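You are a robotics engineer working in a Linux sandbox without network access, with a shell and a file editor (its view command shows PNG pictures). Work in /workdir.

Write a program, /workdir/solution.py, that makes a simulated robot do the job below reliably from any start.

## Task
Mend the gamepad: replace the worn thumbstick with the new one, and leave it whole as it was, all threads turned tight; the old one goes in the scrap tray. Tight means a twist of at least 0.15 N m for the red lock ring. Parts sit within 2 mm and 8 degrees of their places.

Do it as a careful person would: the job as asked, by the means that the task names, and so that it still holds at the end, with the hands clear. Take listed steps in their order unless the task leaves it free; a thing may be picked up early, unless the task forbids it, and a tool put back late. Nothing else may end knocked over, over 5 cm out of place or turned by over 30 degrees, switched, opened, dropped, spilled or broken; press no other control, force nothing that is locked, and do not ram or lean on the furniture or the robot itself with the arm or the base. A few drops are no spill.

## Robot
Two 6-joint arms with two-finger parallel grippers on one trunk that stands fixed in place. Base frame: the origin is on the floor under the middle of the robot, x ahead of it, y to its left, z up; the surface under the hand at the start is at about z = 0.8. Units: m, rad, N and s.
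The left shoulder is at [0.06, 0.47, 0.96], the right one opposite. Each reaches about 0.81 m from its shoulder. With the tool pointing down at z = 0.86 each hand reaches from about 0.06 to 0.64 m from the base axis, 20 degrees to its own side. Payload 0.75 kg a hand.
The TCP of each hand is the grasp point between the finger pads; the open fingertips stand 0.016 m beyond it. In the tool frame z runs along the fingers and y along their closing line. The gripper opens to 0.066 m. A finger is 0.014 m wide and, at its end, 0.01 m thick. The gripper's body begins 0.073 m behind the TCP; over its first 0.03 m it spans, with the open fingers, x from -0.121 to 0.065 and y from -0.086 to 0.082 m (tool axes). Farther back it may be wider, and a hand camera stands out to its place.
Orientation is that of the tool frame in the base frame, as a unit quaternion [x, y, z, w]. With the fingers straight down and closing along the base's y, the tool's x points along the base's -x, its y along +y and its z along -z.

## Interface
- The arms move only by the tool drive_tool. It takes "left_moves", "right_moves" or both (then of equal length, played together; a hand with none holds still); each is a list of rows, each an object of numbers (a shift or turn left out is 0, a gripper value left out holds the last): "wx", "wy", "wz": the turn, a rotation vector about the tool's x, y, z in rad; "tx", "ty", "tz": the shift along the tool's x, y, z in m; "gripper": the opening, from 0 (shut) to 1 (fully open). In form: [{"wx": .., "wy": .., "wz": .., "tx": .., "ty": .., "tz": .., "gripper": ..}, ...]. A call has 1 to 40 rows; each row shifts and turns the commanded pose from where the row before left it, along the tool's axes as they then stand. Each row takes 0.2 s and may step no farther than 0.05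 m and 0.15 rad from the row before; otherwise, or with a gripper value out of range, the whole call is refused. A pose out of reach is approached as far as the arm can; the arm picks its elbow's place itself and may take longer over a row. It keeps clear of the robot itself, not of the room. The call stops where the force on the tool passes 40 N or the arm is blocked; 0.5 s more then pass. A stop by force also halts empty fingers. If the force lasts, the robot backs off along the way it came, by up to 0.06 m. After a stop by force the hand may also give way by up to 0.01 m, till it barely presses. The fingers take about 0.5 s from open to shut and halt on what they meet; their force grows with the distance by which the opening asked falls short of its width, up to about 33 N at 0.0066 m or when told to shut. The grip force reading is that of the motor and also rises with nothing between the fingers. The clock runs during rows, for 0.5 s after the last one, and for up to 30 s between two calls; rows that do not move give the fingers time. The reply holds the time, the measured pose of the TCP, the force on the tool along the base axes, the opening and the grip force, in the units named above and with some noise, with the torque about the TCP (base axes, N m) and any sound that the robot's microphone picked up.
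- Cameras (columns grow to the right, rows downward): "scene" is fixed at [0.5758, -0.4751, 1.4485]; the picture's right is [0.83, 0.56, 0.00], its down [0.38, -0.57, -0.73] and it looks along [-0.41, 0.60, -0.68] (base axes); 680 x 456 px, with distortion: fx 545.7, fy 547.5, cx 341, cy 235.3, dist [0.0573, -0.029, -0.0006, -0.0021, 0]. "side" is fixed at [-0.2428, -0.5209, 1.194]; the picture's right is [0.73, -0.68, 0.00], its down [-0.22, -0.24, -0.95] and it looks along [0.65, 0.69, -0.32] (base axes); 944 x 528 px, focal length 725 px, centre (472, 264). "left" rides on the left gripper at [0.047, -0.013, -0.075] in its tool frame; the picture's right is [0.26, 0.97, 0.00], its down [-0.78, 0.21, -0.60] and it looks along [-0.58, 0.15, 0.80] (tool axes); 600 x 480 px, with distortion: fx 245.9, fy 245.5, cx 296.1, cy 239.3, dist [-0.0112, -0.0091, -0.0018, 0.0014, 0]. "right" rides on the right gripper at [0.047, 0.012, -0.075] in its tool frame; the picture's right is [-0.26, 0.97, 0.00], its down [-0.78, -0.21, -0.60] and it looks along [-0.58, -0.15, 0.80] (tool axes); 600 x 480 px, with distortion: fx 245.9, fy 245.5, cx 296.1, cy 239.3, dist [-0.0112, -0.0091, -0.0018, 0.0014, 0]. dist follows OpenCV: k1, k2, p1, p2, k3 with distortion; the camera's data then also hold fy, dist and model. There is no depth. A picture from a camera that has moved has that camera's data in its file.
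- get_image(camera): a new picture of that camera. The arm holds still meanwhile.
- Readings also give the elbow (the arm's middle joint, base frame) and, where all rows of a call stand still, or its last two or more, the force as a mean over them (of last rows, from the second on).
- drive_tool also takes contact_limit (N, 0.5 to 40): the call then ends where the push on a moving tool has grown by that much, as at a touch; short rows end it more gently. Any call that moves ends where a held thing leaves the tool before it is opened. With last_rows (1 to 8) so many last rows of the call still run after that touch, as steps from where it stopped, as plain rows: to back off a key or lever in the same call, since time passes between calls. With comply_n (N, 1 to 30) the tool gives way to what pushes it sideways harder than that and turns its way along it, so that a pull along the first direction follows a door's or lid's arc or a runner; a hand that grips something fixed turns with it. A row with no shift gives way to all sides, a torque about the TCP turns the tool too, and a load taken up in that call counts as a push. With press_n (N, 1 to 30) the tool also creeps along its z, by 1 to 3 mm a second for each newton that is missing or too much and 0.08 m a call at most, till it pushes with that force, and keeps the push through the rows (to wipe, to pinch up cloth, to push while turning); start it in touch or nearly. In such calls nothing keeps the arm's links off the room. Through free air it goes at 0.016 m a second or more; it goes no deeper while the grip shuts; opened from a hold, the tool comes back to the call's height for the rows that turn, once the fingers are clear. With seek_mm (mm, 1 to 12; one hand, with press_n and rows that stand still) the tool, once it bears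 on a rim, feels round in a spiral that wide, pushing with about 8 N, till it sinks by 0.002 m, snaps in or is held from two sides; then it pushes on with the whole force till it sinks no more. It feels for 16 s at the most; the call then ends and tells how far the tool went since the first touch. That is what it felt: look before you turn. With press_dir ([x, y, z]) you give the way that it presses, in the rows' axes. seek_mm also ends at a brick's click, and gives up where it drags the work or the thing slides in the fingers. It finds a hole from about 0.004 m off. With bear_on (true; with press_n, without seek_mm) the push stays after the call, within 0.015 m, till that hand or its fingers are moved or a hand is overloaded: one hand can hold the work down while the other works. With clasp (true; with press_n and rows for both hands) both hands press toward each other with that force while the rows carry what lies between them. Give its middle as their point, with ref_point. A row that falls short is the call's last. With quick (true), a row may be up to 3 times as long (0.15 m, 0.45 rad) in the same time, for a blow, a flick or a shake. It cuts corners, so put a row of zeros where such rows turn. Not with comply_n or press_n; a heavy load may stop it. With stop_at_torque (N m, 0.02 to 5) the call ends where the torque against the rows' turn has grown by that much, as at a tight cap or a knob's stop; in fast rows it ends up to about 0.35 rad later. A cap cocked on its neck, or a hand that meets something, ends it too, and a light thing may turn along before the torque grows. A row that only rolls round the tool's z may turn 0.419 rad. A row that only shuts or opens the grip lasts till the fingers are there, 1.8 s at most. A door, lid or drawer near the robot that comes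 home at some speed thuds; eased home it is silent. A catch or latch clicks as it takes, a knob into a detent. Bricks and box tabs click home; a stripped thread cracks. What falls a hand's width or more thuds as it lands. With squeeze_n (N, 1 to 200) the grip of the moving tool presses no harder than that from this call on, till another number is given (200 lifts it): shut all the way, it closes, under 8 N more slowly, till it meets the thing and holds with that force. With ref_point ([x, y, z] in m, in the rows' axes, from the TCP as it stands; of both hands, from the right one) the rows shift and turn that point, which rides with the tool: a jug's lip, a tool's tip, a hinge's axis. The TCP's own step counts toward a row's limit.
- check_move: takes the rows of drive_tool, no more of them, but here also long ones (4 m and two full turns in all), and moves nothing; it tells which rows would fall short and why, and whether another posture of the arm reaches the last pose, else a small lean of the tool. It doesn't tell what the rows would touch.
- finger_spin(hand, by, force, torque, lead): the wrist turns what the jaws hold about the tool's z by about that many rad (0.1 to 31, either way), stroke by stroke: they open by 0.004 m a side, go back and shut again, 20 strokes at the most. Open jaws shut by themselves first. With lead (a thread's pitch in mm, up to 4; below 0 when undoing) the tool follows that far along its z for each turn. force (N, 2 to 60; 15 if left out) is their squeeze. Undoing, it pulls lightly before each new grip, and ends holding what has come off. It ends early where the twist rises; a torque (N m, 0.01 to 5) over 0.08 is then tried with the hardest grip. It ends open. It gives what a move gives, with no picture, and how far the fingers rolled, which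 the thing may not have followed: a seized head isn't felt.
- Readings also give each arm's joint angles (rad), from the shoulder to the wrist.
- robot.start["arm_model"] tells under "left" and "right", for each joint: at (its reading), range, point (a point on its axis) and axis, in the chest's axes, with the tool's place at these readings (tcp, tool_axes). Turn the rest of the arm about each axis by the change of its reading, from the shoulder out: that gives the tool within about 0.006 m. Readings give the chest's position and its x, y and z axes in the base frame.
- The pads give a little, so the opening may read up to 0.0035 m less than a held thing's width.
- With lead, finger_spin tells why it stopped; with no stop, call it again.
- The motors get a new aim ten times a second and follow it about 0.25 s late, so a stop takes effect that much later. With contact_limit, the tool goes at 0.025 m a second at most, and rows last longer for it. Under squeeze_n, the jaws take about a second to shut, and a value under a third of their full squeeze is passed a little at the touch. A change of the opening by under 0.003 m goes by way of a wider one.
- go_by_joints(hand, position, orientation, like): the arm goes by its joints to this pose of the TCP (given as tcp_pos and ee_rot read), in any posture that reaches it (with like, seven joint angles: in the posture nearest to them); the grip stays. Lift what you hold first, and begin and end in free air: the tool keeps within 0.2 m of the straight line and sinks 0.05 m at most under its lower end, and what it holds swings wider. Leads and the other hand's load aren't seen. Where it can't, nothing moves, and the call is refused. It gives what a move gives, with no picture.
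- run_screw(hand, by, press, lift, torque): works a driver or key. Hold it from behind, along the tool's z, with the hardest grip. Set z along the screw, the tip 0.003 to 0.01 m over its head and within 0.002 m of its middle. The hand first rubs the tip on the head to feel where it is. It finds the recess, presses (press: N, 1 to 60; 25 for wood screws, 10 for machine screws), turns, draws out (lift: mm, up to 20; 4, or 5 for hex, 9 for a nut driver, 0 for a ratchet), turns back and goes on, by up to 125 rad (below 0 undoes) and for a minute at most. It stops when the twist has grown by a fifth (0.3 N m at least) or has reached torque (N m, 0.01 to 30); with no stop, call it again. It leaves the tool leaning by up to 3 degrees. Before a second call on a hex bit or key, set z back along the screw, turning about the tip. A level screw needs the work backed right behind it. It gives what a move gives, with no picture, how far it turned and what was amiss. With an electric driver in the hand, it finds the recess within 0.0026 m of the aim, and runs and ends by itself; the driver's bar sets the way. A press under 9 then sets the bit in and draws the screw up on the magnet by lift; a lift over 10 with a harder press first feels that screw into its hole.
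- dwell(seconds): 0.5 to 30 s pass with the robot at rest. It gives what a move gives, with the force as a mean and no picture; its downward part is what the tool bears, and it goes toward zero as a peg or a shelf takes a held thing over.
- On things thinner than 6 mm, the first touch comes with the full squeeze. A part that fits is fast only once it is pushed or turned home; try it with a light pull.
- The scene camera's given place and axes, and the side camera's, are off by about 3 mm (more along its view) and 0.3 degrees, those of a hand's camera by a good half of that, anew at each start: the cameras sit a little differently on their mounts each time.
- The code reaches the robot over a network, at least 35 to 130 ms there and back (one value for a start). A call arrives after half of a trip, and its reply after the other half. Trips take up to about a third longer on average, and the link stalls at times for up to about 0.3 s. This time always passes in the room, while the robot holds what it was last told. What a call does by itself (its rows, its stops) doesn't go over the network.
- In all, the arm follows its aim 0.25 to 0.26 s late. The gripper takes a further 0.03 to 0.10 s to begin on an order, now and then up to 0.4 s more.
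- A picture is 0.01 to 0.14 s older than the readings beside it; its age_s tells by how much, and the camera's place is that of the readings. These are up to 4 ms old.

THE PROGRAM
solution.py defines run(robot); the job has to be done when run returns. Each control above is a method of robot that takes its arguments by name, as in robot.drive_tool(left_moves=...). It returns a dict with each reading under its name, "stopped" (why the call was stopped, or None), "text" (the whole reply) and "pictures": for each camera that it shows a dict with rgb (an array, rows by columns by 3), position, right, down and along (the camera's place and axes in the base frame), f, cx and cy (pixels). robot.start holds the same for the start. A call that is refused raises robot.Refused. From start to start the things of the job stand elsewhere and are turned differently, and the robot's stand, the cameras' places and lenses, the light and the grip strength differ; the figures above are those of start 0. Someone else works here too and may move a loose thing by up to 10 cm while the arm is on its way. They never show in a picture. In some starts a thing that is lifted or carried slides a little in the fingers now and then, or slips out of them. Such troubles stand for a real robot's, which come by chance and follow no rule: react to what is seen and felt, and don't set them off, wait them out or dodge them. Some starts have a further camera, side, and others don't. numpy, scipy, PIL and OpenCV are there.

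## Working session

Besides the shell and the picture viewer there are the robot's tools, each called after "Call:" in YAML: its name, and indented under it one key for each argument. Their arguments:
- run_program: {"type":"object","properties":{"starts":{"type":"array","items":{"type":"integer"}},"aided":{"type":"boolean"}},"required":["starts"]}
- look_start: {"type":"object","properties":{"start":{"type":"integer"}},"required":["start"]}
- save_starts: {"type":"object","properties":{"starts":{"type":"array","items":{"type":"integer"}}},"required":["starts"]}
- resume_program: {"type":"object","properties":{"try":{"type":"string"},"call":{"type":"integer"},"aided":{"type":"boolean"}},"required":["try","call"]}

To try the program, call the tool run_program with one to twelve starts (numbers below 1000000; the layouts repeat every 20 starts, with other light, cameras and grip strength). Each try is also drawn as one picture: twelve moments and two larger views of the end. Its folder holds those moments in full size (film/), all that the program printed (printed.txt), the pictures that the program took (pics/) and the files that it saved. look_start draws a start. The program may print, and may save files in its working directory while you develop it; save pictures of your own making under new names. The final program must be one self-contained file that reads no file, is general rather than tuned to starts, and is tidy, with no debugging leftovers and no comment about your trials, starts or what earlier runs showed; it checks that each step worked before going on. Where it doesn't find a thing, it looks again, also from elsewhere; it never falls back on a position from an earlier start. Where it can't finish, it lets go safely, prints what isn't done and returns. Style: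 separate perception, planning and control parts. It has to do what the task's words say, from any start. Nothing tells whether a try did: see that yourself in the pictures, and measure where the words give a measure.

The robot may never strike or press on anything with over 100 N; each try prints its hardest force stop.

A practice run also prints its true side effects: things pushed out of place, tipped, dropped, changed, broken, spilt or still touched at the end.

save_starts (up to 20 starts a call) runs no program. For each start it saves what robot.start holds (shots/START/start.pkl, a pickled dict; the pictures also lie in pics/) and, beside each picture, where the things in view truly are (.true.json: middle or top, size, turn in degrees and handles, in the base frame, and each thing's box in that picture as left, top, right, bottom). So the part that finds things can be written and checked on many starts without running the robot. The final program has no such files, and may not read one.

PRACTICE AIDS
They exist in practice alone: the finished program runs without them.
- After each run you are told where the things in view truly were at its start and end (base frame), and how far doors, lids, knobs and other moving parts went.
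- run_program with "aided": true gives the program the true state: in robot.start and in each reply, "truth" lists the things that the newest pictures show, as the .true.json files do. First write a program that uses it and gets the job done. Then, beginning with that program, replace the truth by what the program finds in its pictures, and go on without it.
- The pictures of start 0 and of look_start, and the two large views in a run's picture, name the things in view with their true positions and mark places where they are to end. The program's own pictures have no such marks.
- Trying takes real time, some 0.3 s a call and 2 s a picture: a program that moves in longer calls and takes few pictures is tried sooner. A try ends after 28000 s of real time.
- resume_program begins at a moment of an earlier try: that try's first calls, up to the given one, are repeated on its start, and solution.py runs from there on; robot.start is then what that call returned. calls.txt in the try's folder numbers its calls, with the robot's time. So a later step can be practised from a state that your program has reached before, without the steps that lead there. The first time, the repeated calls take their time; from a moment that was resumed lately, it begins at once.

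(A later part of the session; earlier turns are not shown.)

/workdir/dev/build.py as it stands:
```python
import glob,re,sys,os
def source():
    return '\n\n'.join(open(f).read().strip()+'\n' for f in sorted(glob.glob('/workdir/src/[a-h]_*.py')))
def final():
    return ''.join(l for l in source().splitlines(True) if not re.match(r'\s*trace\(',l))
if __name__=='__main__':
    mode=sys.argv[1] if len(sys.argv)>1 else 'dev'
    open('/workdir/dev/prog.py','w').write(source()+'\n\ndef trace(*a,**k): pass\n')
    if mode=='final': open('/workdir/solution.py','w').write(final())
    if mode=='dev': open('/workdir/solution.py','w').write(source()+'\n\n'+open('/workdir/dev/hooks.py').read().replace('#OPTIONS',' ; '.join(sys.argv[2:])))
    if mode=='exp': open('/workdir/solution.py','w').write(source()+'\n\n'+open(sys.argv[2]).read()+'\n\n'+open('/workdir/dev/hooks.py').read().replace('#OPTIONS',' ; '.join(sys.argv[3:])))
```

```bash
cd /workdir && python dev/build.py dev && cat src/d_planning.py
```

```text
# ======================================================================================
# Planning
# ======================================================================================

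JOINTS = [0, 1, 3, 4, 5, 6]       # the readings of the joints that move
FULL_OPENING = 66.3
DOWN = turn(Y, np.pi)             # the tool with its fingers straight down
FINGERTIP = np.array([3.5, 0.0, 16.0])
SPARE = 13.0                      # how much wider than a thing the fingers are opened
LINK_MASSES = np.array([0, 0.5, 1.0, 0.3, 0.5, 0.6, 0.3])   # rough shares, at the joints and the tool


def skin(boxes, spacing):
    """Points all over the faces of boxes given as (x0, x1, y0, y1, z0, z1)."""
    points = []
    for limits in np.reshape(boxes, (-1, 3, 2)):
        grid = lattice(*[np.linspace(low, high, int((high - low) / spacing) + 2) for low, high in limits])
        points.append(grid[((grid == limits[:, 0]) | (grid == limits[:, 1])).any(-1)])
    return np.vstack(points)


PALM = skin([(-36, 36, -76, 76, -102, -72), (-112, -30, -25, 25, -138, -85),
             (30, 65, -28, 28, -95, -68), (-35, 35, -35, 35, -215, -100)], 18)
FINGER = np.vstack([skin([(-2, 9, 0, 4, 11, 16), (-5, 11, 0, 7, 3, 11), (-8, 13, 0, 11, -6, 3)], 5),
                    skin([(-12, 16, 0, 16, -16, -6), (-18, 19, 0, 22, -28, -16), (-27, 33, 0, 25, -72, -28)], 12)])


def hand_points(opening):
    finger = FINGER + (0, opening / 2, 0)
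    return np.vstack([PALM, finger, finger * (1, -1, 1)])


class Linkage:
    """An arm's ideal chain, as the motors read it, and a calibration of where it truly is."""

    # Likely sizes of the errors: the base's pose, the joints' zeros, their sag, the tool's place.
    ERRORS = np.r_[8, 8, 4, 0.002, 0.002, 0.01, [0.03] * 3, [0.06] * 3, 1e-6, 2e-5, 3e-5, 1e-4, 1e-4, 1e-6, 2, 2, 2]

    def __init__(self, start, side):
        model = start["arm_model"][side]
        at, point = np.array(model["at"])[JOINTS], 1e3 * np.array(model["point"])[JOINTS]
        self.root = from_axes(start["chest position"], start["chest axes"]) @ frame(point[1])
        self.limits = np.array(model["range"])[JOINTS]
        self.sense = np.sign(model["axis"][0][2])
        self.upper = (point[2] - point[1]) @ (turn(Z, self.sense * at[0]) @ turn(Y, at[1]))[:3, :3]
        self.fore, self.hand = norm(point[4] - point[2]), norm(1e3 * np.array(model["tcp"]) - point[4])
        self.base, self.errors = np.eye(4), np.zeros(len(self.ERRORS))

    def links(self, q):
        """The frames of the six joints and of the tool, in the robot's base frame."""
        steps = (turn(Z, self.sense * q[..., 0]), turn(Y, q[..., 1]), frame(self.upper) @ turn(Y, q[..., 2]),
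                 frame(self.fore * UP) @ turn(Z, self.sense * q[..., 3]), turn(Y, q[..., 4]),
                 turn(Z, self.sense * q[..., 5]), frame(self.hand * UP))
        frames = [self.root]
        for step in steps:
            frames.append(frames[-1] @ step)
        return np.stack(frames[1:], -3)

    def axes(self, links):
        return np.stack([links[..., j, :3, Y] if j in (1, 2, 4) else self.sense * links[..., j, :3, Z] for j in range(6)], -2)

    def jacobian(self, q):
        links = self.links(q)
        axes = self.axes(links)
        return np.vstack([np.cross(axes, links[6, :3, 3] - links[:6, :3, 3]).T, axes.T])

    def read_pose(self, q):
        return self.links(q)[..., 6, :, :]

    def read_joints(self, pose, q):
        """Coarsely read joint angles, sharpened with the pose that was read beside them."""
        own, weights = self.read_pose(q), np.repeat([1e-2, 1.0], 3)
        miss = np.r_[pose[:3, 3] - own[:3, 3], untwist(pose @ inv(own))[3:]] * weights
        slopes = self.jacobian(q) * weights[:, None]
        return q + np.linalg.solve(slopes.T @ slopes + np.eye(6), slopes.T @ miss)

    def slack(self, q):
        """How far the true joints lie from their readings: a fixed part and sag under the weight."""
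        links = self.links(q)
        levers = links[..., None, :, :3, 3] - links[..., :6, None, :3, 3]
        moments = (levers * np.triu(np.tile(LINK_MASSES, (6, 1)))[..., None]).sum(-2)
        return self.errors[6:12] + self.errors[12:18] * (self.axes(links) * np.cross(UP, moments)).sum(-1)

    def true_links(self, q):
        links = twist(self.errors) @ self.base @ self.links(q + self.slack(q))
        links[..., 6, :, :] = links[..., 6, :, :] @ frame(self.errors[18:])
        return links

    def pose(self, q):
        """Where the tool truly is in the world."""
        return self.true_links(q)[..., 6, :, :]

    def solve(self, pose):
        """The readings at which the tool has a world pose, with the elbow up and the wrist unflipped."""
        local = inv(twist(self.errors) @ self.base @ self.root) @ pose @ frame(-self.errors[18:])
        wrist = place(local, -self.hand * UP)
        upper, crook = norm(self.upper), np.arctan2(self.upper[0], self.upper[2])
        bend = np.arccos(np.clip(((wrist ** 2).sum(-1) - upper ** 2 - self.fore ** 2) / (2 * upper * self.fore), -1, 1))
        swing = np.arctan2(wrist[..., 1], wrist[..., 0])
        pitch = np.arctan2(norm(wrist[..., :2], axis=-1), wrist[..., 2]) - crook \
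            - np.arctan2(self.fore * np.sin(bend), upper + self.fore * np.cos(bend))
        rest = turn(Y, -pitch - bend - crook) @ turn(Z, -swing) @ local
        q = np.stack([self.sense * swing, pitch, bend + crook, self.sense * np.arctan2(rest[..., 1, 2], rest[..., 0, 2]),
                      slant(rest), self.sense * np.arctan2(rest[..., 2, 1], -rest[..., 2, 0])], -1)
        return q - self.slack(q - self.slack(q - self.errors[6:12]))

    def strain(self, pose):
        """How awkward the arm's posture is at a pose; infinite where it is out of reach."""
        q = self.solve(pose)
        margin = np.minimum(q - self.limits[:, 0], self.limits[:, 1] - q).min(-1)
        bend = q[..., 2] + self.errors[8] - np.arctan2(self.upper[0], self.upper[2])
        cost = 2 * np.maximum(0, 0.6 - bend) + np.maximum(0, 0.5 - q[..., 4]) + np.maximum(0, 0.4 - margin) \
            + 0.2 * np.maximum(0, abs(q[..., 3]) - 1.2)
        return np.where((margin > 0.12) & (bend > 0.25) & (q[..., 4] > 0.25), cost, np.inf)

    def surface(self, q, points):
        """World points on the hand, given in the tool frame, and along the underside of the forearm."""
        links = self.true_links(q)
        share = np.linspace(0, 1, 12)[:, None]
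        forearm = links[..., 2, None, :3, 3] * (1 - share) + links[..., 4, None, :3, 3] * share - 40 * UP
        return np.concatenate([place(links[..., 6, :, :], points), forearm], -2)

    def calibrate(self, sightings):
        """Fits the errors to pairs of readings and tool poses seen against the gamepad."""
        q, seen = (np.array(column) for column in zip(*sightings))
        corners = box((-45, 45), (-75, 75), (15, 45))

        def misses(scaled):
            self.errors = scaled * self.ERRORS
            return np.r_[(place(self.pose(q) @ inv(seen), corners) - corners).ravel() / 0.8, scaled]

        self.errors = least_squares(misses, self.errors / self.ERRORS).x * self.ERRORS


def tool_poses(point, leans=(0, 12, 24, 36, 48, 60, 70)):
    """Tool poses at a point, leaning every way and turned every way about the fingers."""
    lean, way, spin = np.array([(lean * DEG, way, spin) for lean in leans
                                for way in circle(12 if lean else 1) for spin in circle(12)]).T
    return frame(point) @ turn(Z, way) @ turn(Y, lean) @ turn(Z, spin - way) @ DOWN


def lean_of(pose):
    return np.pi - slant(pose)


Grips = namedtuple("Grips", "poses costs")     # tool poses in a thing's own frame


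def upright_grips(spins, tip_height):
    """Grips from straight above, with the wrist on the thing's axis."""
    return Grips(frame((tip_height + FINGERTIP[2]) * UP) @ turn(Z, np.array(spins)) @ DOWN, np.zeros(len(spins)))


def stick_grips(by_cap):
    """Grips on two faces of a stick's body or on its cap, leaning about the closing line."""
    lean, spin = lattice(np.array([0, 15, -15, 30, -30, 45, -45, 55, -55, 75, -75, 90, -90]) * DEG, circle(4)).reshape(-1, 2).T
    level, beyond = (np.full(len(lean), 36.0), 8.0) if by_cap else (17 + 3.7 * abs(np.sin(2 * lean)), 0.0)
    poses = frame(level[:, None] * UP) @ turn(Z, spin) @ turn(Y, lean) @ DOWN @ frame(beyond * UP - FINGERTIP)
    return Grips(poses, 0.5 * abs(lean))


def tray_places(stick):
    """Poses of a stick on the middle of the tray's floor, and their costs."""
    stances = tool_poses((0, 0, 0), (0, 20, 40, 55)) @ DOWN @ frame(-stick.middle)
    lowest = place(stances, stick.points)[..., 2].min(-1)
    return frame((TRAY_FLOOR - lowest)[:, None] * UP) @ stances, 0.5 * slant(stances)


def holding_stances(points):
    """Poses of the shut hand, leaning well over, in which its fingertips rest on one of the points."""
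    stances = tool_poses((0, 0, 0), (30, 40, 48, 55)) @ frame(-FINGERTIP)
    lowest = place(stances, hand_points(0))[..., 2].min(-1)
    stances = (frame(-0.5 * lowest[:, None] * UP) @ stances)[lowest > -8]
    return (frame(points)[:, None] @ stances).reshape(-1, 4, 4)


def crowding(pose, opening, helpers):
    """Costs for poses of a helper's shut hand that come near a hand at a pose, or on its way up from there."""
    points = place(np.array([pose, raised(pose, 25)]), hand_points(opening)).reshape(-1, 3)
    gaps = cKDTree(points).query(place(helpers, hand_points(0)), distance_upper_bound=35)[0].min(-1)
    return np.where(gaps > 12, np.maximum(0, 32 - gaps) / 6, np.inf)


class Room:
    """What stands on the table, as heights over a grid, and the distance to it from any point."""

    STEP = 3.0
    LOW, HIGH = np.array([-270.0, -450.0, 0.0]), np.array([330.0, 420.0, 180.0])
    TALL, SHORT = 126.0, 42.0         # heights assumed for things whose shape is not known

    def __init__(self):
        self.axes = [np.arange(low, high, self.STEP) for low, high in zip(self.LOW, self.HIGH)]
        self.floor = lattice(*self.axes[:2], [0.0])[:, :, 0]
        self.unknown = np.full(self.floor.shape[:2], self.TALL)
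        self.bare = np.zeros(self.unknown.shape, bool)
        self.furnish([])

    def cells(self, points):
        index = np.round((points - self.LOW) / self.STEP).astype(int)
        return tuple(np.clip(index[..., i], 0, len(axis) - 1) for i, axis in enumerate(self.axes))

    def heights(self, bodies):
        """The top of the bodies over each cell, found by looking down from far above."""
        tops, far = np.zeros(self.unknown.shape), 1e6
        for solids, pose in bodies:
            for solid in solids:
                rows, columns = self.cells(place(pose, solid.points))[:2]
                patch = np.s_[rows.min():rows.max() + 1, columns.min():columns.max() + 1]
                rays = (self.floor[patch].reshape(-1, 3) / far - UP) @ pose[:3, :3]
                depth = solid.depth(place(inv(pose), far * UP), rays).reshape(tops[patch].shape)
                tops[patch] = np.maximum(tops[patch], far - depth)
        return tops

    def chart(self, bare, bodies, height):
        """Notes the bare table; whatever else is on it, besides the bodies, is given a height."""
        table = cv2.fillConvexPoly(np.zeros(bare.shape, np.uint8), cv2.convexHull(cv2.findNonZero(np.uint8(bare))), 1)
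        known = ndimage.binary_dilation(self.heights(bodies) > 0, iterations=4)
        clutter = ndimage.binary_opening(ndimage.binary_erosion(table, iterations=5) & ~bare & ~known, np.ones((3, 3)))
        self.unknown = height * clutter
        self.bare = ndimage.binary_erosion(table, iterations=9) & ~clutter

    def furnish(self, bodies):
        self.tops = np.maximum(self.unknown, self.heights(bodies))
        self.field = self.STEP * ndimage.distance_transform_edt(self.axes[2] + self.STEP / 2 > self.tops[..., None])

    def distance(self, points):
        """The distance of points from the things on the table; the table itself is not counted."""
        return self.field[self.cells(points)] - self.STEP / 2 + np.maximum(0, points[..., 2] - self.HIGH[2])

    def free_places(self, thing):
        """Poses in which a thing can rest on bare table, and costs that favour room near the gamepad."""
        space = self.STEP * ndimage.distance_transform_edt(self.bare & (self.tops == 0))
        stances = (turn(Z, circle(8))[:, None] @ thing.rests).reshape(-1, 4, 4)
        poses = (frame(self.floor[::4, ::4][space[::4, ::4] > 20])[:, None] @ stances).reshape(-1, 4, 4)
        gaps = space[self.cells(place(poses, np.vstack([thing.points[::5], thing.points[::9] / 2])))[:2]].min(-1)
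        costs = norm(poses[:, :2, 3] - WELL, axis=1) / 150 + np.maximum(0, 30 - gaps) / 15
        return poses[gaps > 10], costs[gaps > 10]
```

```bash
cd /workdir && cat src/e_control.py
```

```text
# ======================================================================================
# Control
# ======================================================================================

JOINT_STIFFNESS = 1e3 * np.array([43, 265, 227, 10.4, 37, 10.4])    # N mm / rad
LEADS = 1e-3 * np.array([[-2.5, -21, -6, -2, -6, -4], [3.5, 6, 11, 3, 2, 1]])   # of the aim over a joint moving either way
FINE_JOINTS = np.array([1, 1, 0.04, 0.3, 1, 0])      # their shares in small moves; the elbow is too jerky
ROLL = np.eye(6)[5]
SQUEEZE = 30.0
BLADES = {side: finger_solids(side) for side in (1, -1)}
OTHER_HAND = shut_hand_solids()


def as_rows(poses):
    """Rows for drive_tool that lead through the poses, each short enough to be accepted."""
    rows = []
    for here, there in zip(poses, poses[1:]):
        step = untwist(inv(here) @ there)
        count = int(max(norm(step[:3]) / 48, norm(step[3:]) / 0.147)) + 1
        for k in range(count):
            part = untwist(inv(twist(step * k / count)) @ twist(step * (k + 1) / count))
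            rows.append(dict(zip(("tx", "ty", "tz", "wx", "wy", "wz"), map(float, part * np.repeat([1e-3, 1], 3)))))
    return rows


def camera_pose(picture):
    return from_axes(picture["position"], [picture["right"], picture["down"], picture["along"]])


class Arm:
    """Moves one arm in the world frame, making up for its soft and sticky joints."""

    def __init__(self, rig, side):
        start = rig.robot.start
        self.rig, self.side, self.linkage = rig, side, Linkage(start, side)
        self.outward = 1 if side == "left" else -1          # the arm's own side, along y
        self.read(start)
        self.command, self.leads = self.q, LEADS.copy()
        self.thing, self.held = None, np.eye(4)             # what the hand carries, and its pose in the hand
        self.gains = 1.0                                    # its camera's white balance
        self.mount = self.fit_mount(start["pictures"][side])

    # ---- readings and pictures

    def read(self, reply):
        pose = frame(1e3 * np.array(reply[self.side + "_tcp_pos"]), Rotation.from_quat(reply[self.side + "_ee_rot"]).as_matrix())
        self.q = self.linkage.read_joints(pose, np.array(reply[self.side + "_joint angles"])[JOINTS])
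        self.opening = 1e3 * reply[self.side + "_opening"]

    @property
    def pose(self):
        return self.linkage.pose(self.q)

    @property
    def wrist(self):
        return self.linkage.sense * self.q[5]

    def wrist_at(self, pose):
        return self.linkage.sense * self.linkage.solve(pose)[..., 5]

    @property
    def slipped(self):
        """Whether the fingers have shut past the thing that they should hold."""
        return self.thing is not None and self.opening < self.thing.width - 6

    def fingers(self):
        return [(solids, frame((0, side * self.opening / 2, 0))) for side, solids in BLADES.items()]

    def fit_mount(self, picture):
        """The camera's true place on the hand, found from the outlines of the fingers."""
        given = inv(self.linkage.read_pose(self.q)) @ camera_pose(picture)
        blades = [solid.shifted(pose[:3, 3]) for solids, pose in self.fingers() for solid in solids]
        found = fit([View(picture, given)], blades, np.eye(4), (2, 2, 2, 0.003, 0.003, 0.003), pivot=given, reach=12)
        return inv(found.pose) @ given

    def photograph(self):
        picture = self.rig.robot.get_image(camera=self.side)["pictures"][self.side]
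        view = View(picture, self.pose @ self.mount, self.gains)
        other = self.rig.other(self)
        view.add_fingers([(solids, inv(self.mount) @ pose) for solids, pose in self.fingers()]
                         + [(OTHER_HAND, inv(view.pose) @ other.pose)] * (other.opening < 5))
        trace("view", view, self)
        return view

    # ---- motion

    def play(self, rows, **options):
        try:
            reply = self.rig.robot.drive_tool(**{self.side + "_moves": rows}, **options)
        except self.rig.robot.Refused as reason:
            raise Trouble(f"a move was refused: {reason}")
        self.rig.take_in(reply)
        if reply["stopped"]:
            self.command = self.q
            trace("move", self, 0, reply["stopped"], self.q)
            raise Stopped(reply["stopped"])

    def follow(self, path, force=None, **options):
        """Leads the joints along a path, running ahead of them by what their friction takes.

        In free air the aim comes to rest at the end. With a force (N, upward) it keeps pushing.
        """
        path = np.array(path)
        if force:
            path += np.linspace(0, 1, len(path) + 1)[1:, None] ** 2 * force * self.linkage.jacobian(path[-1])[2] / JOINT_STIFFNESS
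        middle, half = self.leads.mean(0), np.ptp(self.leads, axis=0) / 2
        commands, way = [self.command], np.zeros(6)
        for q, step in zip(path, np.diff(path, axis=0, prepend=[self.q])):
            way = np.clip(way + step / 2e-3, -1, 1)
            commands.append(q + middle + half * way)
        if force is None:
            commands += [commands[-1], path[-1] + middle]
        rows = as_rows(self.linkage.read_pose(np.array(commands)))
        for first in range(0, len(rows), 40):
            self.play(rows[first:first + 40], **options)
            trace("move", self, force, "", path[-1])
        self.command = commands[-1]
        if force is None:
            self.leads += 0.4 * np.clip(path[-1] - self.q, -4e-3, 4e-3) * np.array([way < -0.6, way > 0.6])
            self.leads = np.clip(np.sort(self.leads, 0), LEADS - 0.015, LEADS + 0.015)

    def line(self, pose, force=None, pace=12.0):
        """Moves straight to a pose, by pace mm a row."""
        here = self.pose
        step = untwist(inv(here) @ pose)
        count = int(max(norm(step[:3]) / pace, norm(step[3:]) / 0.12)) + 1
        path = self.linkage.solve(np.array([here @ twist(step * (k + 1) / count) for k in range(count)]))
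        self.follow(np.unwrap(np.vstack([self.q, path]), axis=0)[1:], force)

    @property
    def tip(self):
        """The point that is aimed with: the foot of what the hand carries, or else its fingertips."""
        return self.held[:3, 3] if self.thing else FINGERTIP

    def miss(self, pose):
        """The way from the tip to where a pose of the tool puts it."""
        return place(pose, self.tip) - place(self.pose, self.tip)

    def slopes(self):
        """How the tip moves with each joint."""
        links = self.linkage.true_links(self.q)
        return np.cross(self.linkage.axes(links), place(links[6], self.tip) - links[:6, :3, 3])

    @property
    def arc(self):
        """The tip's way for each millimetre of rise by the shoulder alone. One joint's way is surer than a plumb line."""
        return self.slopes()[1] / self.slopes()[1, Z]

    def aside(self, pose):
        """The miss that is left once the shoulder has made up the height."""
        return self.miss(pose) - self.arc * self.miss(pose)[Z]

    def nudge(self, shift, spin=0.0, force=None):
        """Shifts the tip by a few millimetres, at the cost of a slight tilt, and turns the wrist."""
        slopes = self.slopes()
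        shares, step = slopes * FINE_JOINTS[:, None], spin * self.linkage.sense * ROLL
        step = step + shares @ np.linalg.solve(slopes.T @ shares + 300 * np.eye(3), shift - step @ slopes)
        self.follow([self.q + step], force)

    def settle(self, pose, within=0.6, pace=12.0):
        """Moves straight to a pose in free air and corrects until the tool is there; height counts less."""
        for _ in range(7):
            miss, (*tilt, spin) = self.miss(pose), untwist(inv(self.pose) @ pose)[3:]
            if abs(miss[Z]) < within + 0.6:
                miss = self.aside(pose)
            if norm(miss) > 4.5 or norm(tilt) > 0.035 or abs(spin) > 0.1:
                self.line(pose, pace=pace)
            elif norm(miss) > within or abs(spin) > within / 30:
                self.nudge(miss, spin)
            else:
                break

    def steer(self, pose, way=-1, by_shoulder=False):
        """Feels its way down (or up, with way 1) to a pose in short steps; tells whether it got there."""
        stalls, patience = 0, 6 + abs(self.miss(pose)[Z]) / 4
        while way * self.miss(pose)[Z] > 0.8 and stalls < 4 and patience > 0:
            miss = self.miss(pose)
            step = np.clip(miss, -2.5, 2.5)
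            self.nudge(self.arc * step[Z] if by_shoulder else step, force=way * stalls)
            stalls = stalls + 1 if way * (miss[Z] - self.miss(pose)[Z]) < 0.6 else 0
            patience -= stalls > 0
        arrived = way * self.miss(pose)[Z] <= 0.8
        self.relax()
        return arrived

    def relax(self):
        """Takes the aim back to where the arm is, so that it neither pushes nor creeps."""
        self.follow([self.q], force=0)

    def press(self, pose, force):
        """Comes down on something at a pose and raises the push step by step; ends early at a sound."""
        self.settle(raised(pose, 5), 0.8)
        heard = self.rig.heard
        self.steer(raised(pose, -1))
        for push in np.r_[np.arange(4, force, 4), force, force]:
            if self.rig.heard == heard:
                self.line(raised(pose, -self.miss(pose)[Z]), force=-push)

    def roll(self, angle, force=None, **options):
        """Turns the wrist alone; a positive angle is clockwise, seen from the wrist."""
        share = np.linspace(0, 1, int(abs(angle) / 0.14) + 2)[1:, None]
        self.follow(self.q + share * angle * self.linkage.sense * ROLL, force, **options)

    def rolls_freely(self, angle, force):
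        """Turns the wrist, but stops where the twist rises; tells whether it went all the way."""
        try:
            self.roll(angle, force, stop_at_torque=0.12)
        except Stopped as reason:
            if "torque" in str(reason):
                return False
            raise
        return True

    def wring(self, wanted):
        """Turns on in small steps until the wrist lags by what a twist (N m) takes; tells whether it came to that."""
        for aim in self.wrist + 0.03 * np.arange(1, 21):
            self.follow([self.q + (aim - self.wrist) * self.linkage.sense * ROLL], force=0)
            felt = (aim - self.wrist) * JOINT_STIFFNESS[5] / 1e3
            trace("note", "twist", felt)
            if felt > wanted:
                return True
        return False

    def set_opening(self, width):
        if width == 0 or abs(min(width, FULL_OPENING) - self.opening) > 1.5:
            self.play([{"gripper": float(np.clip(width / FULL_OPENING, 0, 1))}, {"tz": 0.0}], squeeze_n=SQUEEZE)
            trace("move", self, 0, "", self.q)

    def grip(self, thing):
        self.set_opening(0)
        if abs(self.opening - thing.width + 1) > 4:
            raise Trouble(f"the fingers shut to {self.opening:.0f} mm on the {thing.name}, not to {thing.width:.0f}")
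        self.thing, self.held = thing, inv(self.pose) @ thing.pose

    def release(self, spare=SPARE):
        self.relax()
        if self.thing:
            self.thing.pose, self.thing = self.pose @ self.held, None
        self.set_opening(self.opening + spare)

    # ---- clearance and travel

    def gaps(self, q, opening, load=np.zeros((0, 3)), alone=False):
        """How near postures come to anything on the table or to the other arm, and to the table itself.

        The farther a point of the hand is from the fingertips, the more room it is allowed. If the
        arm is to work alone, the other one counts as parked.
        """
        hand = hand_points(opening)
        points = self.linkage.surface(q, np.vstack([load, hand]))
        allowance = np.full(points.shape[-2], 10.0)
        allowance[:len(load) + len(hand)] = np.r_[np.zeros(len(load)), np.clip((FINGERTIP[2] - hand[:, 2]) / 6, 0, 10)]
        other = self.rig.other(self)
        taken = other.linkage.surface(other.linkage.solve(other.resting) if alone else other.q, hand_points(other.opening))
        apart = cKDTree(taken).query(points, distance_upper_bound=45)[0]
        return (np.minimum(self.rig.room.distance(points), apart - 4) - allowance).min(-1), (points[..., 2] - allowance).min(-1)

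    def clearance(self, q):
        """The room left on a way with the load; the table counts as if low things stood all over it."""
        load = place(self.held, self.thing.points) if self.thing else np.zeros((0, 3))
        gap, height = self.gaps(q, self.opening, load)
        return min(gap.min(), height.min() - 30)

    def effort(self, poses):
        """Costs of poses for their lean and the arm's posture; infinite where they can't be reached from above."""
        return np.maximum(self.linkage.strain(poses), self.linkage.strain(raised(poses, 45))) + 0.6 * lean_of(poses) ** 2

    def tightness(self, q, opening, least, alone):
        """Costs of postures for a lack of room; infinite where there is less than the least."""
        gap, height = self.gaps(q, opening, alone=alone)
        return np.where((gap > least) & (height > 0), np.maximum(0, least + 10 - gap) / 8, np.inf)

    def cheapest(self, options, costs, opening, least=0.0, alone=False):
        """The cost and the number of the best option, each a row of poses that must be reachable and clear."""
        q = self.linkage.solve(options)
        ways = abs(np.diff(q, axis=1, prepend=np.tile(self.q, (len(q), 1, 1)))).max(-1)
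        costs = costs + (self.effort(options) + 0.05 * ways).sum(1)
        order, best = np.argsort(costs), (np.inf, None)
        for chunk in np.array_split(order, len(order) // 50 + 1):
            if not len(chunk) or costs[chunk[0]] >= best[0]:
                break
            totals = costs[chunk] + self.tightness(q[chunk], opening, least, alone).sum(1)
            best = min(best, (totals.min(), chunk[totals.argmin()]), key=lambda item: item[0])
        return best

    def choose(self, poses, costs, opening, least=0.0):
        number = self.cheapest(poses[:, None], costs, opening, least)[1]
        if number is None:
            raise Awkward(f"the {self.side} arm has no clear way to the place")
        return number

    def above(self, pose, least=30):
        """The lowest pose straight over a given one from which the arm can travel."""
        for height in np.arange(least, least + 61, 6.0):
            if self.clearance(self.linkage.solve(raised(pose, height))) > 14:
                break
        return raised(pose, height)

    def rise(self):
        self.line(self.above(self.pose, 0))

    def travel(self, pose):
        """Goes to a pose through free air by the joints, in an arc as high as it needs to be."""
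        goal, routes = self.linkage.solve(pose), []
        count = int(max(abs(goal - self.q).max() / 0.125, norm(pose[:3, 3] - self.pose[:3, 3]) / (20 if self.thing else 35))) + 2
        share = np.linspace(0, 1, count + 1)[1:, None]
        wanted = min(20, self.clearance(self.q), self.clearance(goal)) - 3
        for arc in (0, 0.03, 0.06, 0.1, 0.2, 0.35, 0.5):
            even = share if arc == 0 else (1 - np.cos(np.pi * share)) / 2
            path = self.q + even * (goal - self.q) - arc * np.sin(np.pi * share) * np.eye(6)[1]
            routes.append((self.clearance(path), path))
            if routes[-1][0] >= wanted:
                break
        self.follow(max(routes, key=lambda route: route[0])[1])

    @property
    def resting(self):
        return self.linkage.base @ frame(self.linkage.root[:3, 3] * (1, 0.85, 1) + (180, 0, 90)) @ DOWN

    def park(self):
        if norm(self.miss(self.resting)) > 60:
            self.travel(self.resting)


class Rig:
    """Both arms, the room they work in, and what the microphone has picked up."""

    def __init__(self, robot):
        self.robot, self.room, self.heard = robot, Room(), ""
        self.left, self.right = self.arms = Arm(self, "left"), Arm(self, "right")

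    def other(self, arm):
        return self.right if arm is self.left else self.left

    def holder(self, thing):
        return next((arm for arm in self.arms if arm.thing is thing), None)

    def take_in(self, reply):
        for arm in self.arms:
            arm.read(reply)
        self.heard += str(reply.get("heard") or "")

    @property
    def latched(self):
        """Whether the last sound of a catch was that of it snapping home."""
        return self.heard.rfind("snap") > self.heard.rfind("pop")
```

```bash
cd /workdir && cat src/f_bench.py src/h_job.py
```

```text
# ======================================================================================
# Keeping track of the table
# ======================================================================================

TABLE_HEIGHT = 800.0
# From where each hand surveys the table: a point, the camera's bearing and elevation, the distance.
STATIONS = {
    "left": [((0, 80, 0), 90, 70, 230), ((0, 40, 0), 180, 70, 270), ((30, 40, 0), 0, 75, 270), ((10, -30, 0), -90, 70, 190)],
    "right": [((0, -40, 0), -120, 60, 190), ((0, -150, 0), 180, 70, 270), ((0, -170, 0), -90, 75, 240), ((0, -130, 0), 0, 75, 270)]}


class Bench:
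    """What is known of the things on the table, and the looking that keeps it true."""

    def __init__(self, rig):
        self.rig = rig
        self.cover, self.ring, self.worn, self.new = make_parts()
        self.pad, self.tray, self.block, self.card = make_furniture(self.cover)
        self.fixture = fixture_solids(), np.eye(4)
        self.mounted, self.loose = [self.worn, self.ring, self.cover], [self.card, self.tray, self.block, self.new]

    def bodies(self, without=None):
        known = [self.pad] + [thing for thing in self.loose if not thing.lost]
        return [self.fixture] + [thing.body for thing in known if thing is not without]

    def furnish(self, without=None):
        """Brings the room up to date. The gamepad goes in a little low, since fingers work right over it."""
        bodies = [thing.body for thing in self.loose if not (thing.lost or thing is without or self.rig.holder(thing))]
        self.rig.room.furnish([self.fixture, (self.pad.solids, raised(self.pad.pose, -4)), *bodies])

    def mount(self, part):
        """From now on a part counts as a piece of the gamepad."""
        self.loose.remove(part)
        self.mounted.append(part)
        self.assemble()

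    def unmount(self, part):
        if part in self.mounted:
            self.mounted.remove(part)
            self.loose.append(part)
            part.pose, part.lost = self.pad.pose @ part.seat, False
            self.assemble()

    def assemble(self):
        self.pad.solids = shell_solids() + inner_solids() + [solid for part in self.mounted for solid in part.seated_solids()]

    def offset(self, part):
        """A part's distance from the axis of its seat, its height over the seat and its tilt."""
        local = inv(self.pad.pose @ part.seat) @ part.pose
        shift = place(local, part.middle) - part.middle
        return norm(shift[:2]), shift[2], slant(local)

    def is_at_seat(self, part):
        aside, height, tilt = self.offset(part)
        return aside < 5 and height < 10 and tilt < 15 * DEG

    def rests_at_seat(self, part):
        return part.seat is not None and not part.lost and not self.rig.holder(part) and self.is_at_seat(part)

    # ---- the first look round

    def first_pictures(self):
        """The pictures of the start and, if those won't do, new ones with the arms out of the way."""
        pictures = self.rig.robot.start["pictures"]
        names = [name for name in ("scene", "side", "left", "right") if name in pictures]
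        yield from (pictures[name] for name in names)
        for arm in self.rig.arms:
            arm.park()
        yield from (self.rig.robot.get_image(camera=name)["pictures"][name] for name in names)

    def locate_pad(self):
        """Finds the gamepad and lays the world frame under it; returns the view that showed it."""
        pad = self.pad
        for picture in self.first_pictures():
            view = View(picture, camera_pose(picture))
            pose = search([view], pad, np.array([400, 60, TABLE_HEIGHT]), pad.cue.stances, pad.cue.span)[1]
            found = fit([view], pad.solids, pose, (10, 10, 3, 0.01, 0.01, 0.2))
            if found.quality > 0.5:
                base = inv(frame(found.pose[:3, 3]) @ turn(Z, heading(found.pose)))
                for arm in self.rig.arms:
                    arm.linkage.base = base
                view.pose, pad.lost = base @ view.pose, False
                return view
        raise Trouble("the gamepad was not found")

    def calibrate(self, arm):
        """Looks at the gamepad from the arm's stations to learn where the arm truly is; returns the views."""
        pad, shots, sightings = self.pad, [], []
        for station in STATIONS[arm.side]:
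            view, pose = self.look(arm, *station), np.eye(4)
            if len(sightings) < 2:
                pose = search([view], pad, np.zeros(3), turn(Z, np.array([-0.12, 0, 0.12])), (48, 48, 0))[1]
            found = settle_fit([view], pad.solids, pose, (15, 15, 15, 0.1, 0.1, 0.1), reach=10)
            shots.append((view, arm.q))
            if found.quality > CLEAR_FIT:
                sightings.append((arm.q, inv(found.pose) @ arm.pose))
                arm.linkage.calibrate(sightings)
                trace("note", arm.side, "pad", found.quality, untwist(found.pose) * np.repeat([1, 1e3], 3))
        if len(sightings) < 2:
            raise Trouble(f"the {arm.side} hand did not see the gamepad")
        for view, q in shots:
            view.pose = arm.linkage.pose(q) @ arm.mount
            view.balance()
        arm.gains = np.median([view.gains * np.ones(3) for view, q in shots], 0)
        return [view for view, q in shots]

    def look_round(self):
        first = self.locate_pad()
        first.balance()
        views = [first] + self.calibrate(self.rig.right) + self.calibrate(self.rig.left)
        self.assemble()
        for thing in 2 * self.loose:
            if thing.lost:
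                self.discover(views, thing, np.zeros(3), 330)
        room = self.rig.room
        room.chart(bare_table(views, room.floor), self.bodies(), room.TALL if self.card.lost else room.SHORT)
        self.furnish()

    # ---- keeping track

    def approach(self, arm, point, bearing, elevation, distance):
        """Brings a hand's camera to where it sees a point from about the given direction."""
        self.rig.other(arm).park()
        if not arm.thing:
            arm.set_opening(FULL_OPENING)
        extra = np.repeat([0, 30, 60, 100], len(tool_poses(point)))
        poses = np.tile(tool_poses(point), (4, 1, 1)) @ frame(-(distance + extra)[:, None] * UP)
        toward = place(poses, arm.mount[:3, 3]) - point
        wish = place(turn(Z, bearing * DEG) @ turn(Y, -elevation * DEG), (1, 0, 0))
        off = np.arccos(np.clip(toward @ wish / norm(toward, axis=1), -1, 1))
        arm.travel(poses[arm.choose(poses, 2 * off + extra / 60, arm.opening, 10)])

    def look(self, arm, *station):
        self.approach(arm, *station)
        return arm.photograph()

    def nearest(self, point):
        """The arm whose shoulder is nearest to a point."""
        return min(self.rig.arms, key=lambda arm: norm(place(arm.linkage.base, arm.linkage.root[:3, 3]) - point))

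    def discover(self, views, thing, centre, reach, guesses=()):
        pose = find(views, thing, centre, reach, self.bodies(thing), guesses)
        if pose is not None:
            reversed_ = thing is self.cover and pose[:3, X] @ thing.pose[:3, X] < 0
            thing.pose, thing.lost = pose @ turn(Z, np.pi * reversed_), False
        return pose is not None

    def seek(self, thing):
        """Looks for a lost thing about its last place, then all over the table."""
        centre = thing.pose[:3, 3] * (1, 1, 0)
        guesses = [thing.pose] + ([] if thing.seat is None else [raised(self.pad.pose @ thing.seat, 2)])
        views = [self.look(self.nearest(centre), centre, bearing, 65, 140) for bearing in (90, 180, -90)]
        if not self.discover(views, thing, centre, 140, guesses):
            views += [self.look(arm, point, bearing + 45, elevation, distance - 40)
                      for arm in self.rig.arms for point, bearing, elevation, distance in STATIONS[arm.side]]
            if not self.discover(views, thing, np.zeros(3), 330):
                raise Trouble(f"the {thing.name} was not found")
        self.furnish()

    def sight(self, arm, *things):
        """Takes a picture and finds in it anew what the hand holds and the given things."""
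        if arm.slipped:
            raise Trouble(f"the {arm.thing.name} has slipped out of the fingers")
        view = arm.photograph()
        if arm.thing:
            arm.thing.pose = arm.pose @ arm.held
            pose = refit(view, arm.thing, (3, 1, 3, 0.03, 0.12, 0.06), arm.pose @ frame(FINGERTIP), self.bodies(arm.thing))
            if pose is not None:
                arm.thing.pose, arm.held = pose, inv(arm.pose) @ pose
        for thing in things:
            spread = (3, 3, 2, 0.02, 0.02, 0.06) if thing in (self.pad, self.tray) else (3, 3, 2, 0.04, 0.04, 0.15)
            pose = refit(view, thing, spread, frame(place(thing.pose, thing.middle)), self.bodies(thing))
            if pose is None:
                thing.lost = True
                raise Trouble(f"the {thing.name} is not seen where it was")
            riders = [part for part in self.loose if thing is self.pad and self.rests_at_seat(part)]
            for part in riders:
                part.pose = pose @ inv(thing.pose) @ part.pose
            thing.pose = pose
        return view

    def tray_is_filled(self):
        """Looks into the scrap tray, if need be from a second side."""
        centre = self.tray.pose[:3, 3]
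        arm = self.nearest(centre)
        for bearing in (180, 90):
            self.approach(arm, centre, bearing, 80, 130)
            area = dull_area(self.sight(arm, self.tray), self.tray)
            trace("note", "tray area", area)
            if area > 120:
                return True
        return False
# ======================================================================================
# The job
# ======================================================================================

STICK_DESCENT = Descent((12.4,), 0.5, 3.5, 9.0)           # the board enters the well
RING_DESCENT = Descent((18.4, 4.5), 0.6, 1.0, 4.0)        # the ring passes the stick's cap, then the well's wall
COVER_DESCENT = Descent((16.0, 8.5), 0.7, 0.0, 5.0)       # the cover passes the stick's cap, then the ring
INTO_TRAY = Descent((9.0,), 2.5, -3.0, 8.0)
TRIES = 7


class Job:
    """The steps of the repair card. Each goes on from whatever state an earlier try of it has left."""

    def __init__(self, robot):
        self.rig = Rig(robot)
        self.bench = bench = Bench(self.rig)
        self.hands = Skills(bench)
        self.pad, self.cover, self.ring, self.worn, self.new = bench.pad, bench.cover, bench.ring, bench.worn, bench.new

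    def lay_aside(self, part):
        if self.rig.holder(part) or part.pose[Z, 3] > 8 or slant(part.pose) > 8 * DEG:
            self.hands.set_aside(part)

    def remove_cover(self):
        self.bench.unmount(self.cover)
        if self.bench.rests_at_seat(self.cover):
            self.hands.pull_off(self.cover, HANDLES, *self.hands.table_places(self.cover), 20)
        self.lay_aside(self.cover)

    def remove_ring(self):
        self.bench.unmount(self.ring)
        if self.bench.rests_at_seat(self.ring):
            self.hands.unscrew()
        self.lay_aside(self.ring)

    def scrap_worn_stick(self):
        worn, tray = self.worn, self.bench.tray
        places, costs = tray_places(worn)
        self.bench.unmount(worn)
        if self.bench.rests_at_seat(worn):
            self.hands.pull_off(worn, WAIST + HANDLES[:1], tray.pose @ places, costs, 22)
        if not worn.lost:
            try:
                arm = self.hands.fetch(worn, tray.pose @ places, costs)
                self.hands.put(arm, tray, places, costs, INTO_TRAY)
            except Awkward:
                self.hands.set_aside(worn)
                raise
            self.hands.let_go(arm, 45)
            worn.lost = True
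        if not self.bench.tray_is_filled():
            self.bench.seek(worn)
            raise Trouble("the worn thumbstick is not in the tray")
        self.bench.loose.remove(worn)

    def plug_in_new_stick(self):
        """Which way the plug lies can't be seen from above: a stick that won't go in is given a quarter turn."""
        if not self.bench.rests_at_seat(self.new):
            self.hands.set_in(self.new, lambda held: circle(4), STICK_DESCENT)
        for number in range(4):
            if number:
                self.hands.quarter_turn(self.new)
            if self.hands.push_home(self.new, STICK_HEIGHT * UP, 16) < 2.5:
                return self.bench.mount(self.new)
        self.hands.set_aside(self.new)
        raise Trouble("the new thumbstick does not go into its socket")

    def screw_ring_tight(self):
        if not self.bench.rests_at_seat(self.ring):
            self.hands.wound = 0.0
            self.hands.set_in(self.ring, lambda held: np.array([np.pi, -np.pi]) / 2 - heading(inv(held)), RING_DESCENT)
        if not self.hands.screw_on():
            self.hands.unscrew()
            raise Trouble("the lock ring did not run down its thread")
        self.bench.mount(self.ring)

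    def press_cover_on(self):
        if not self.bench.rests_at_seat(self.cover):
            self.rig.heard = ""
            self.hands.set_in(self.cover, lambda held: np.zeros(1), COVER_DESCENT)
        for force in (16, 24):
            seated = self.hands.push_home(self.cover, np.array([0, 2, COVER_HEIGHT]), force) < 1.5
            if seated and self.rig.latched:
                return self.bench.mount(self.cover)
        if not seated:
            self.hands.set_aside(self.cover)
        raise Trouble("the cover did not click home")

    # ---- the whole

    def free_hands(self):
        """After trouble: opens the hands, unless they carry something through the air, and lifts them."""
        for arm in self.rig.arms:
            arm.relax()
            thing = arm.thing
            if thing:
                thing.pose, thing.lost = arm.pose @ arm.held, arm.slipped
            if not thing or thing.lost or self.bench.is_at_seat(thing):
                arm.release(RING_SPARE)
            arm.rise()

    def find_lost(self):
        for thing in (self.pad, self.bench.tray, self.cover, self.ring, self.new):
            if thing.lost and thing not in self.bench.mounted:
                self.bench.seek(thing)

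    def attempt(self, step):
        """Tries a step until it has worked; tells whether it has."""
        for number in range(TRIES):
            try:
                if number:
                    self.free_hands()
                if step != self.bench.look_round:
                    self.find_lost()
                step()
                return True
            except Trouble as trouble:
                print(f"{title(step)}: {trouble}")
                trace("note", "TROUBLE", trouble)
        return False

    def leave(self):
        """Lays down whatever the hands still carry and takes them out of the way."""
        for arm in self.rig.arms:
            with suppress(Trouble):
                if arm.thing:
                    self.hands.set_aside(arm.thing)
            with suppress(Trouble):
                if arm.thing:
                    arm.steer(raised(arm.pose, -200))
                    arm.release()
                arm.rise()
                arm.park()

    def run(self):
        steps = [self.bench.look_round, self.remove_cover, self.remove_ring, self.scrap_worn_stick,
                 self.plug_in_new_stick, self.screw_ring_tight, self.press_cover_on]
        while steps:
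            trace("stage", steps[0].__name__)
            if not self.attempt(steps[0]):
                with suppress(Trouble):
                    self.free_hands()
                break
            steps.pop(0)
        trace("stage", "end")
        self.leave()
        print("Not done: " + ", ".join(map(title, steps)) + "." if steps else "The gamepad is mended.")


def title(step):
    return step.__name__.replace("_", " ")


def run(robot):
    job = Job(robot)
    trace("job", job)
    job.run()
```

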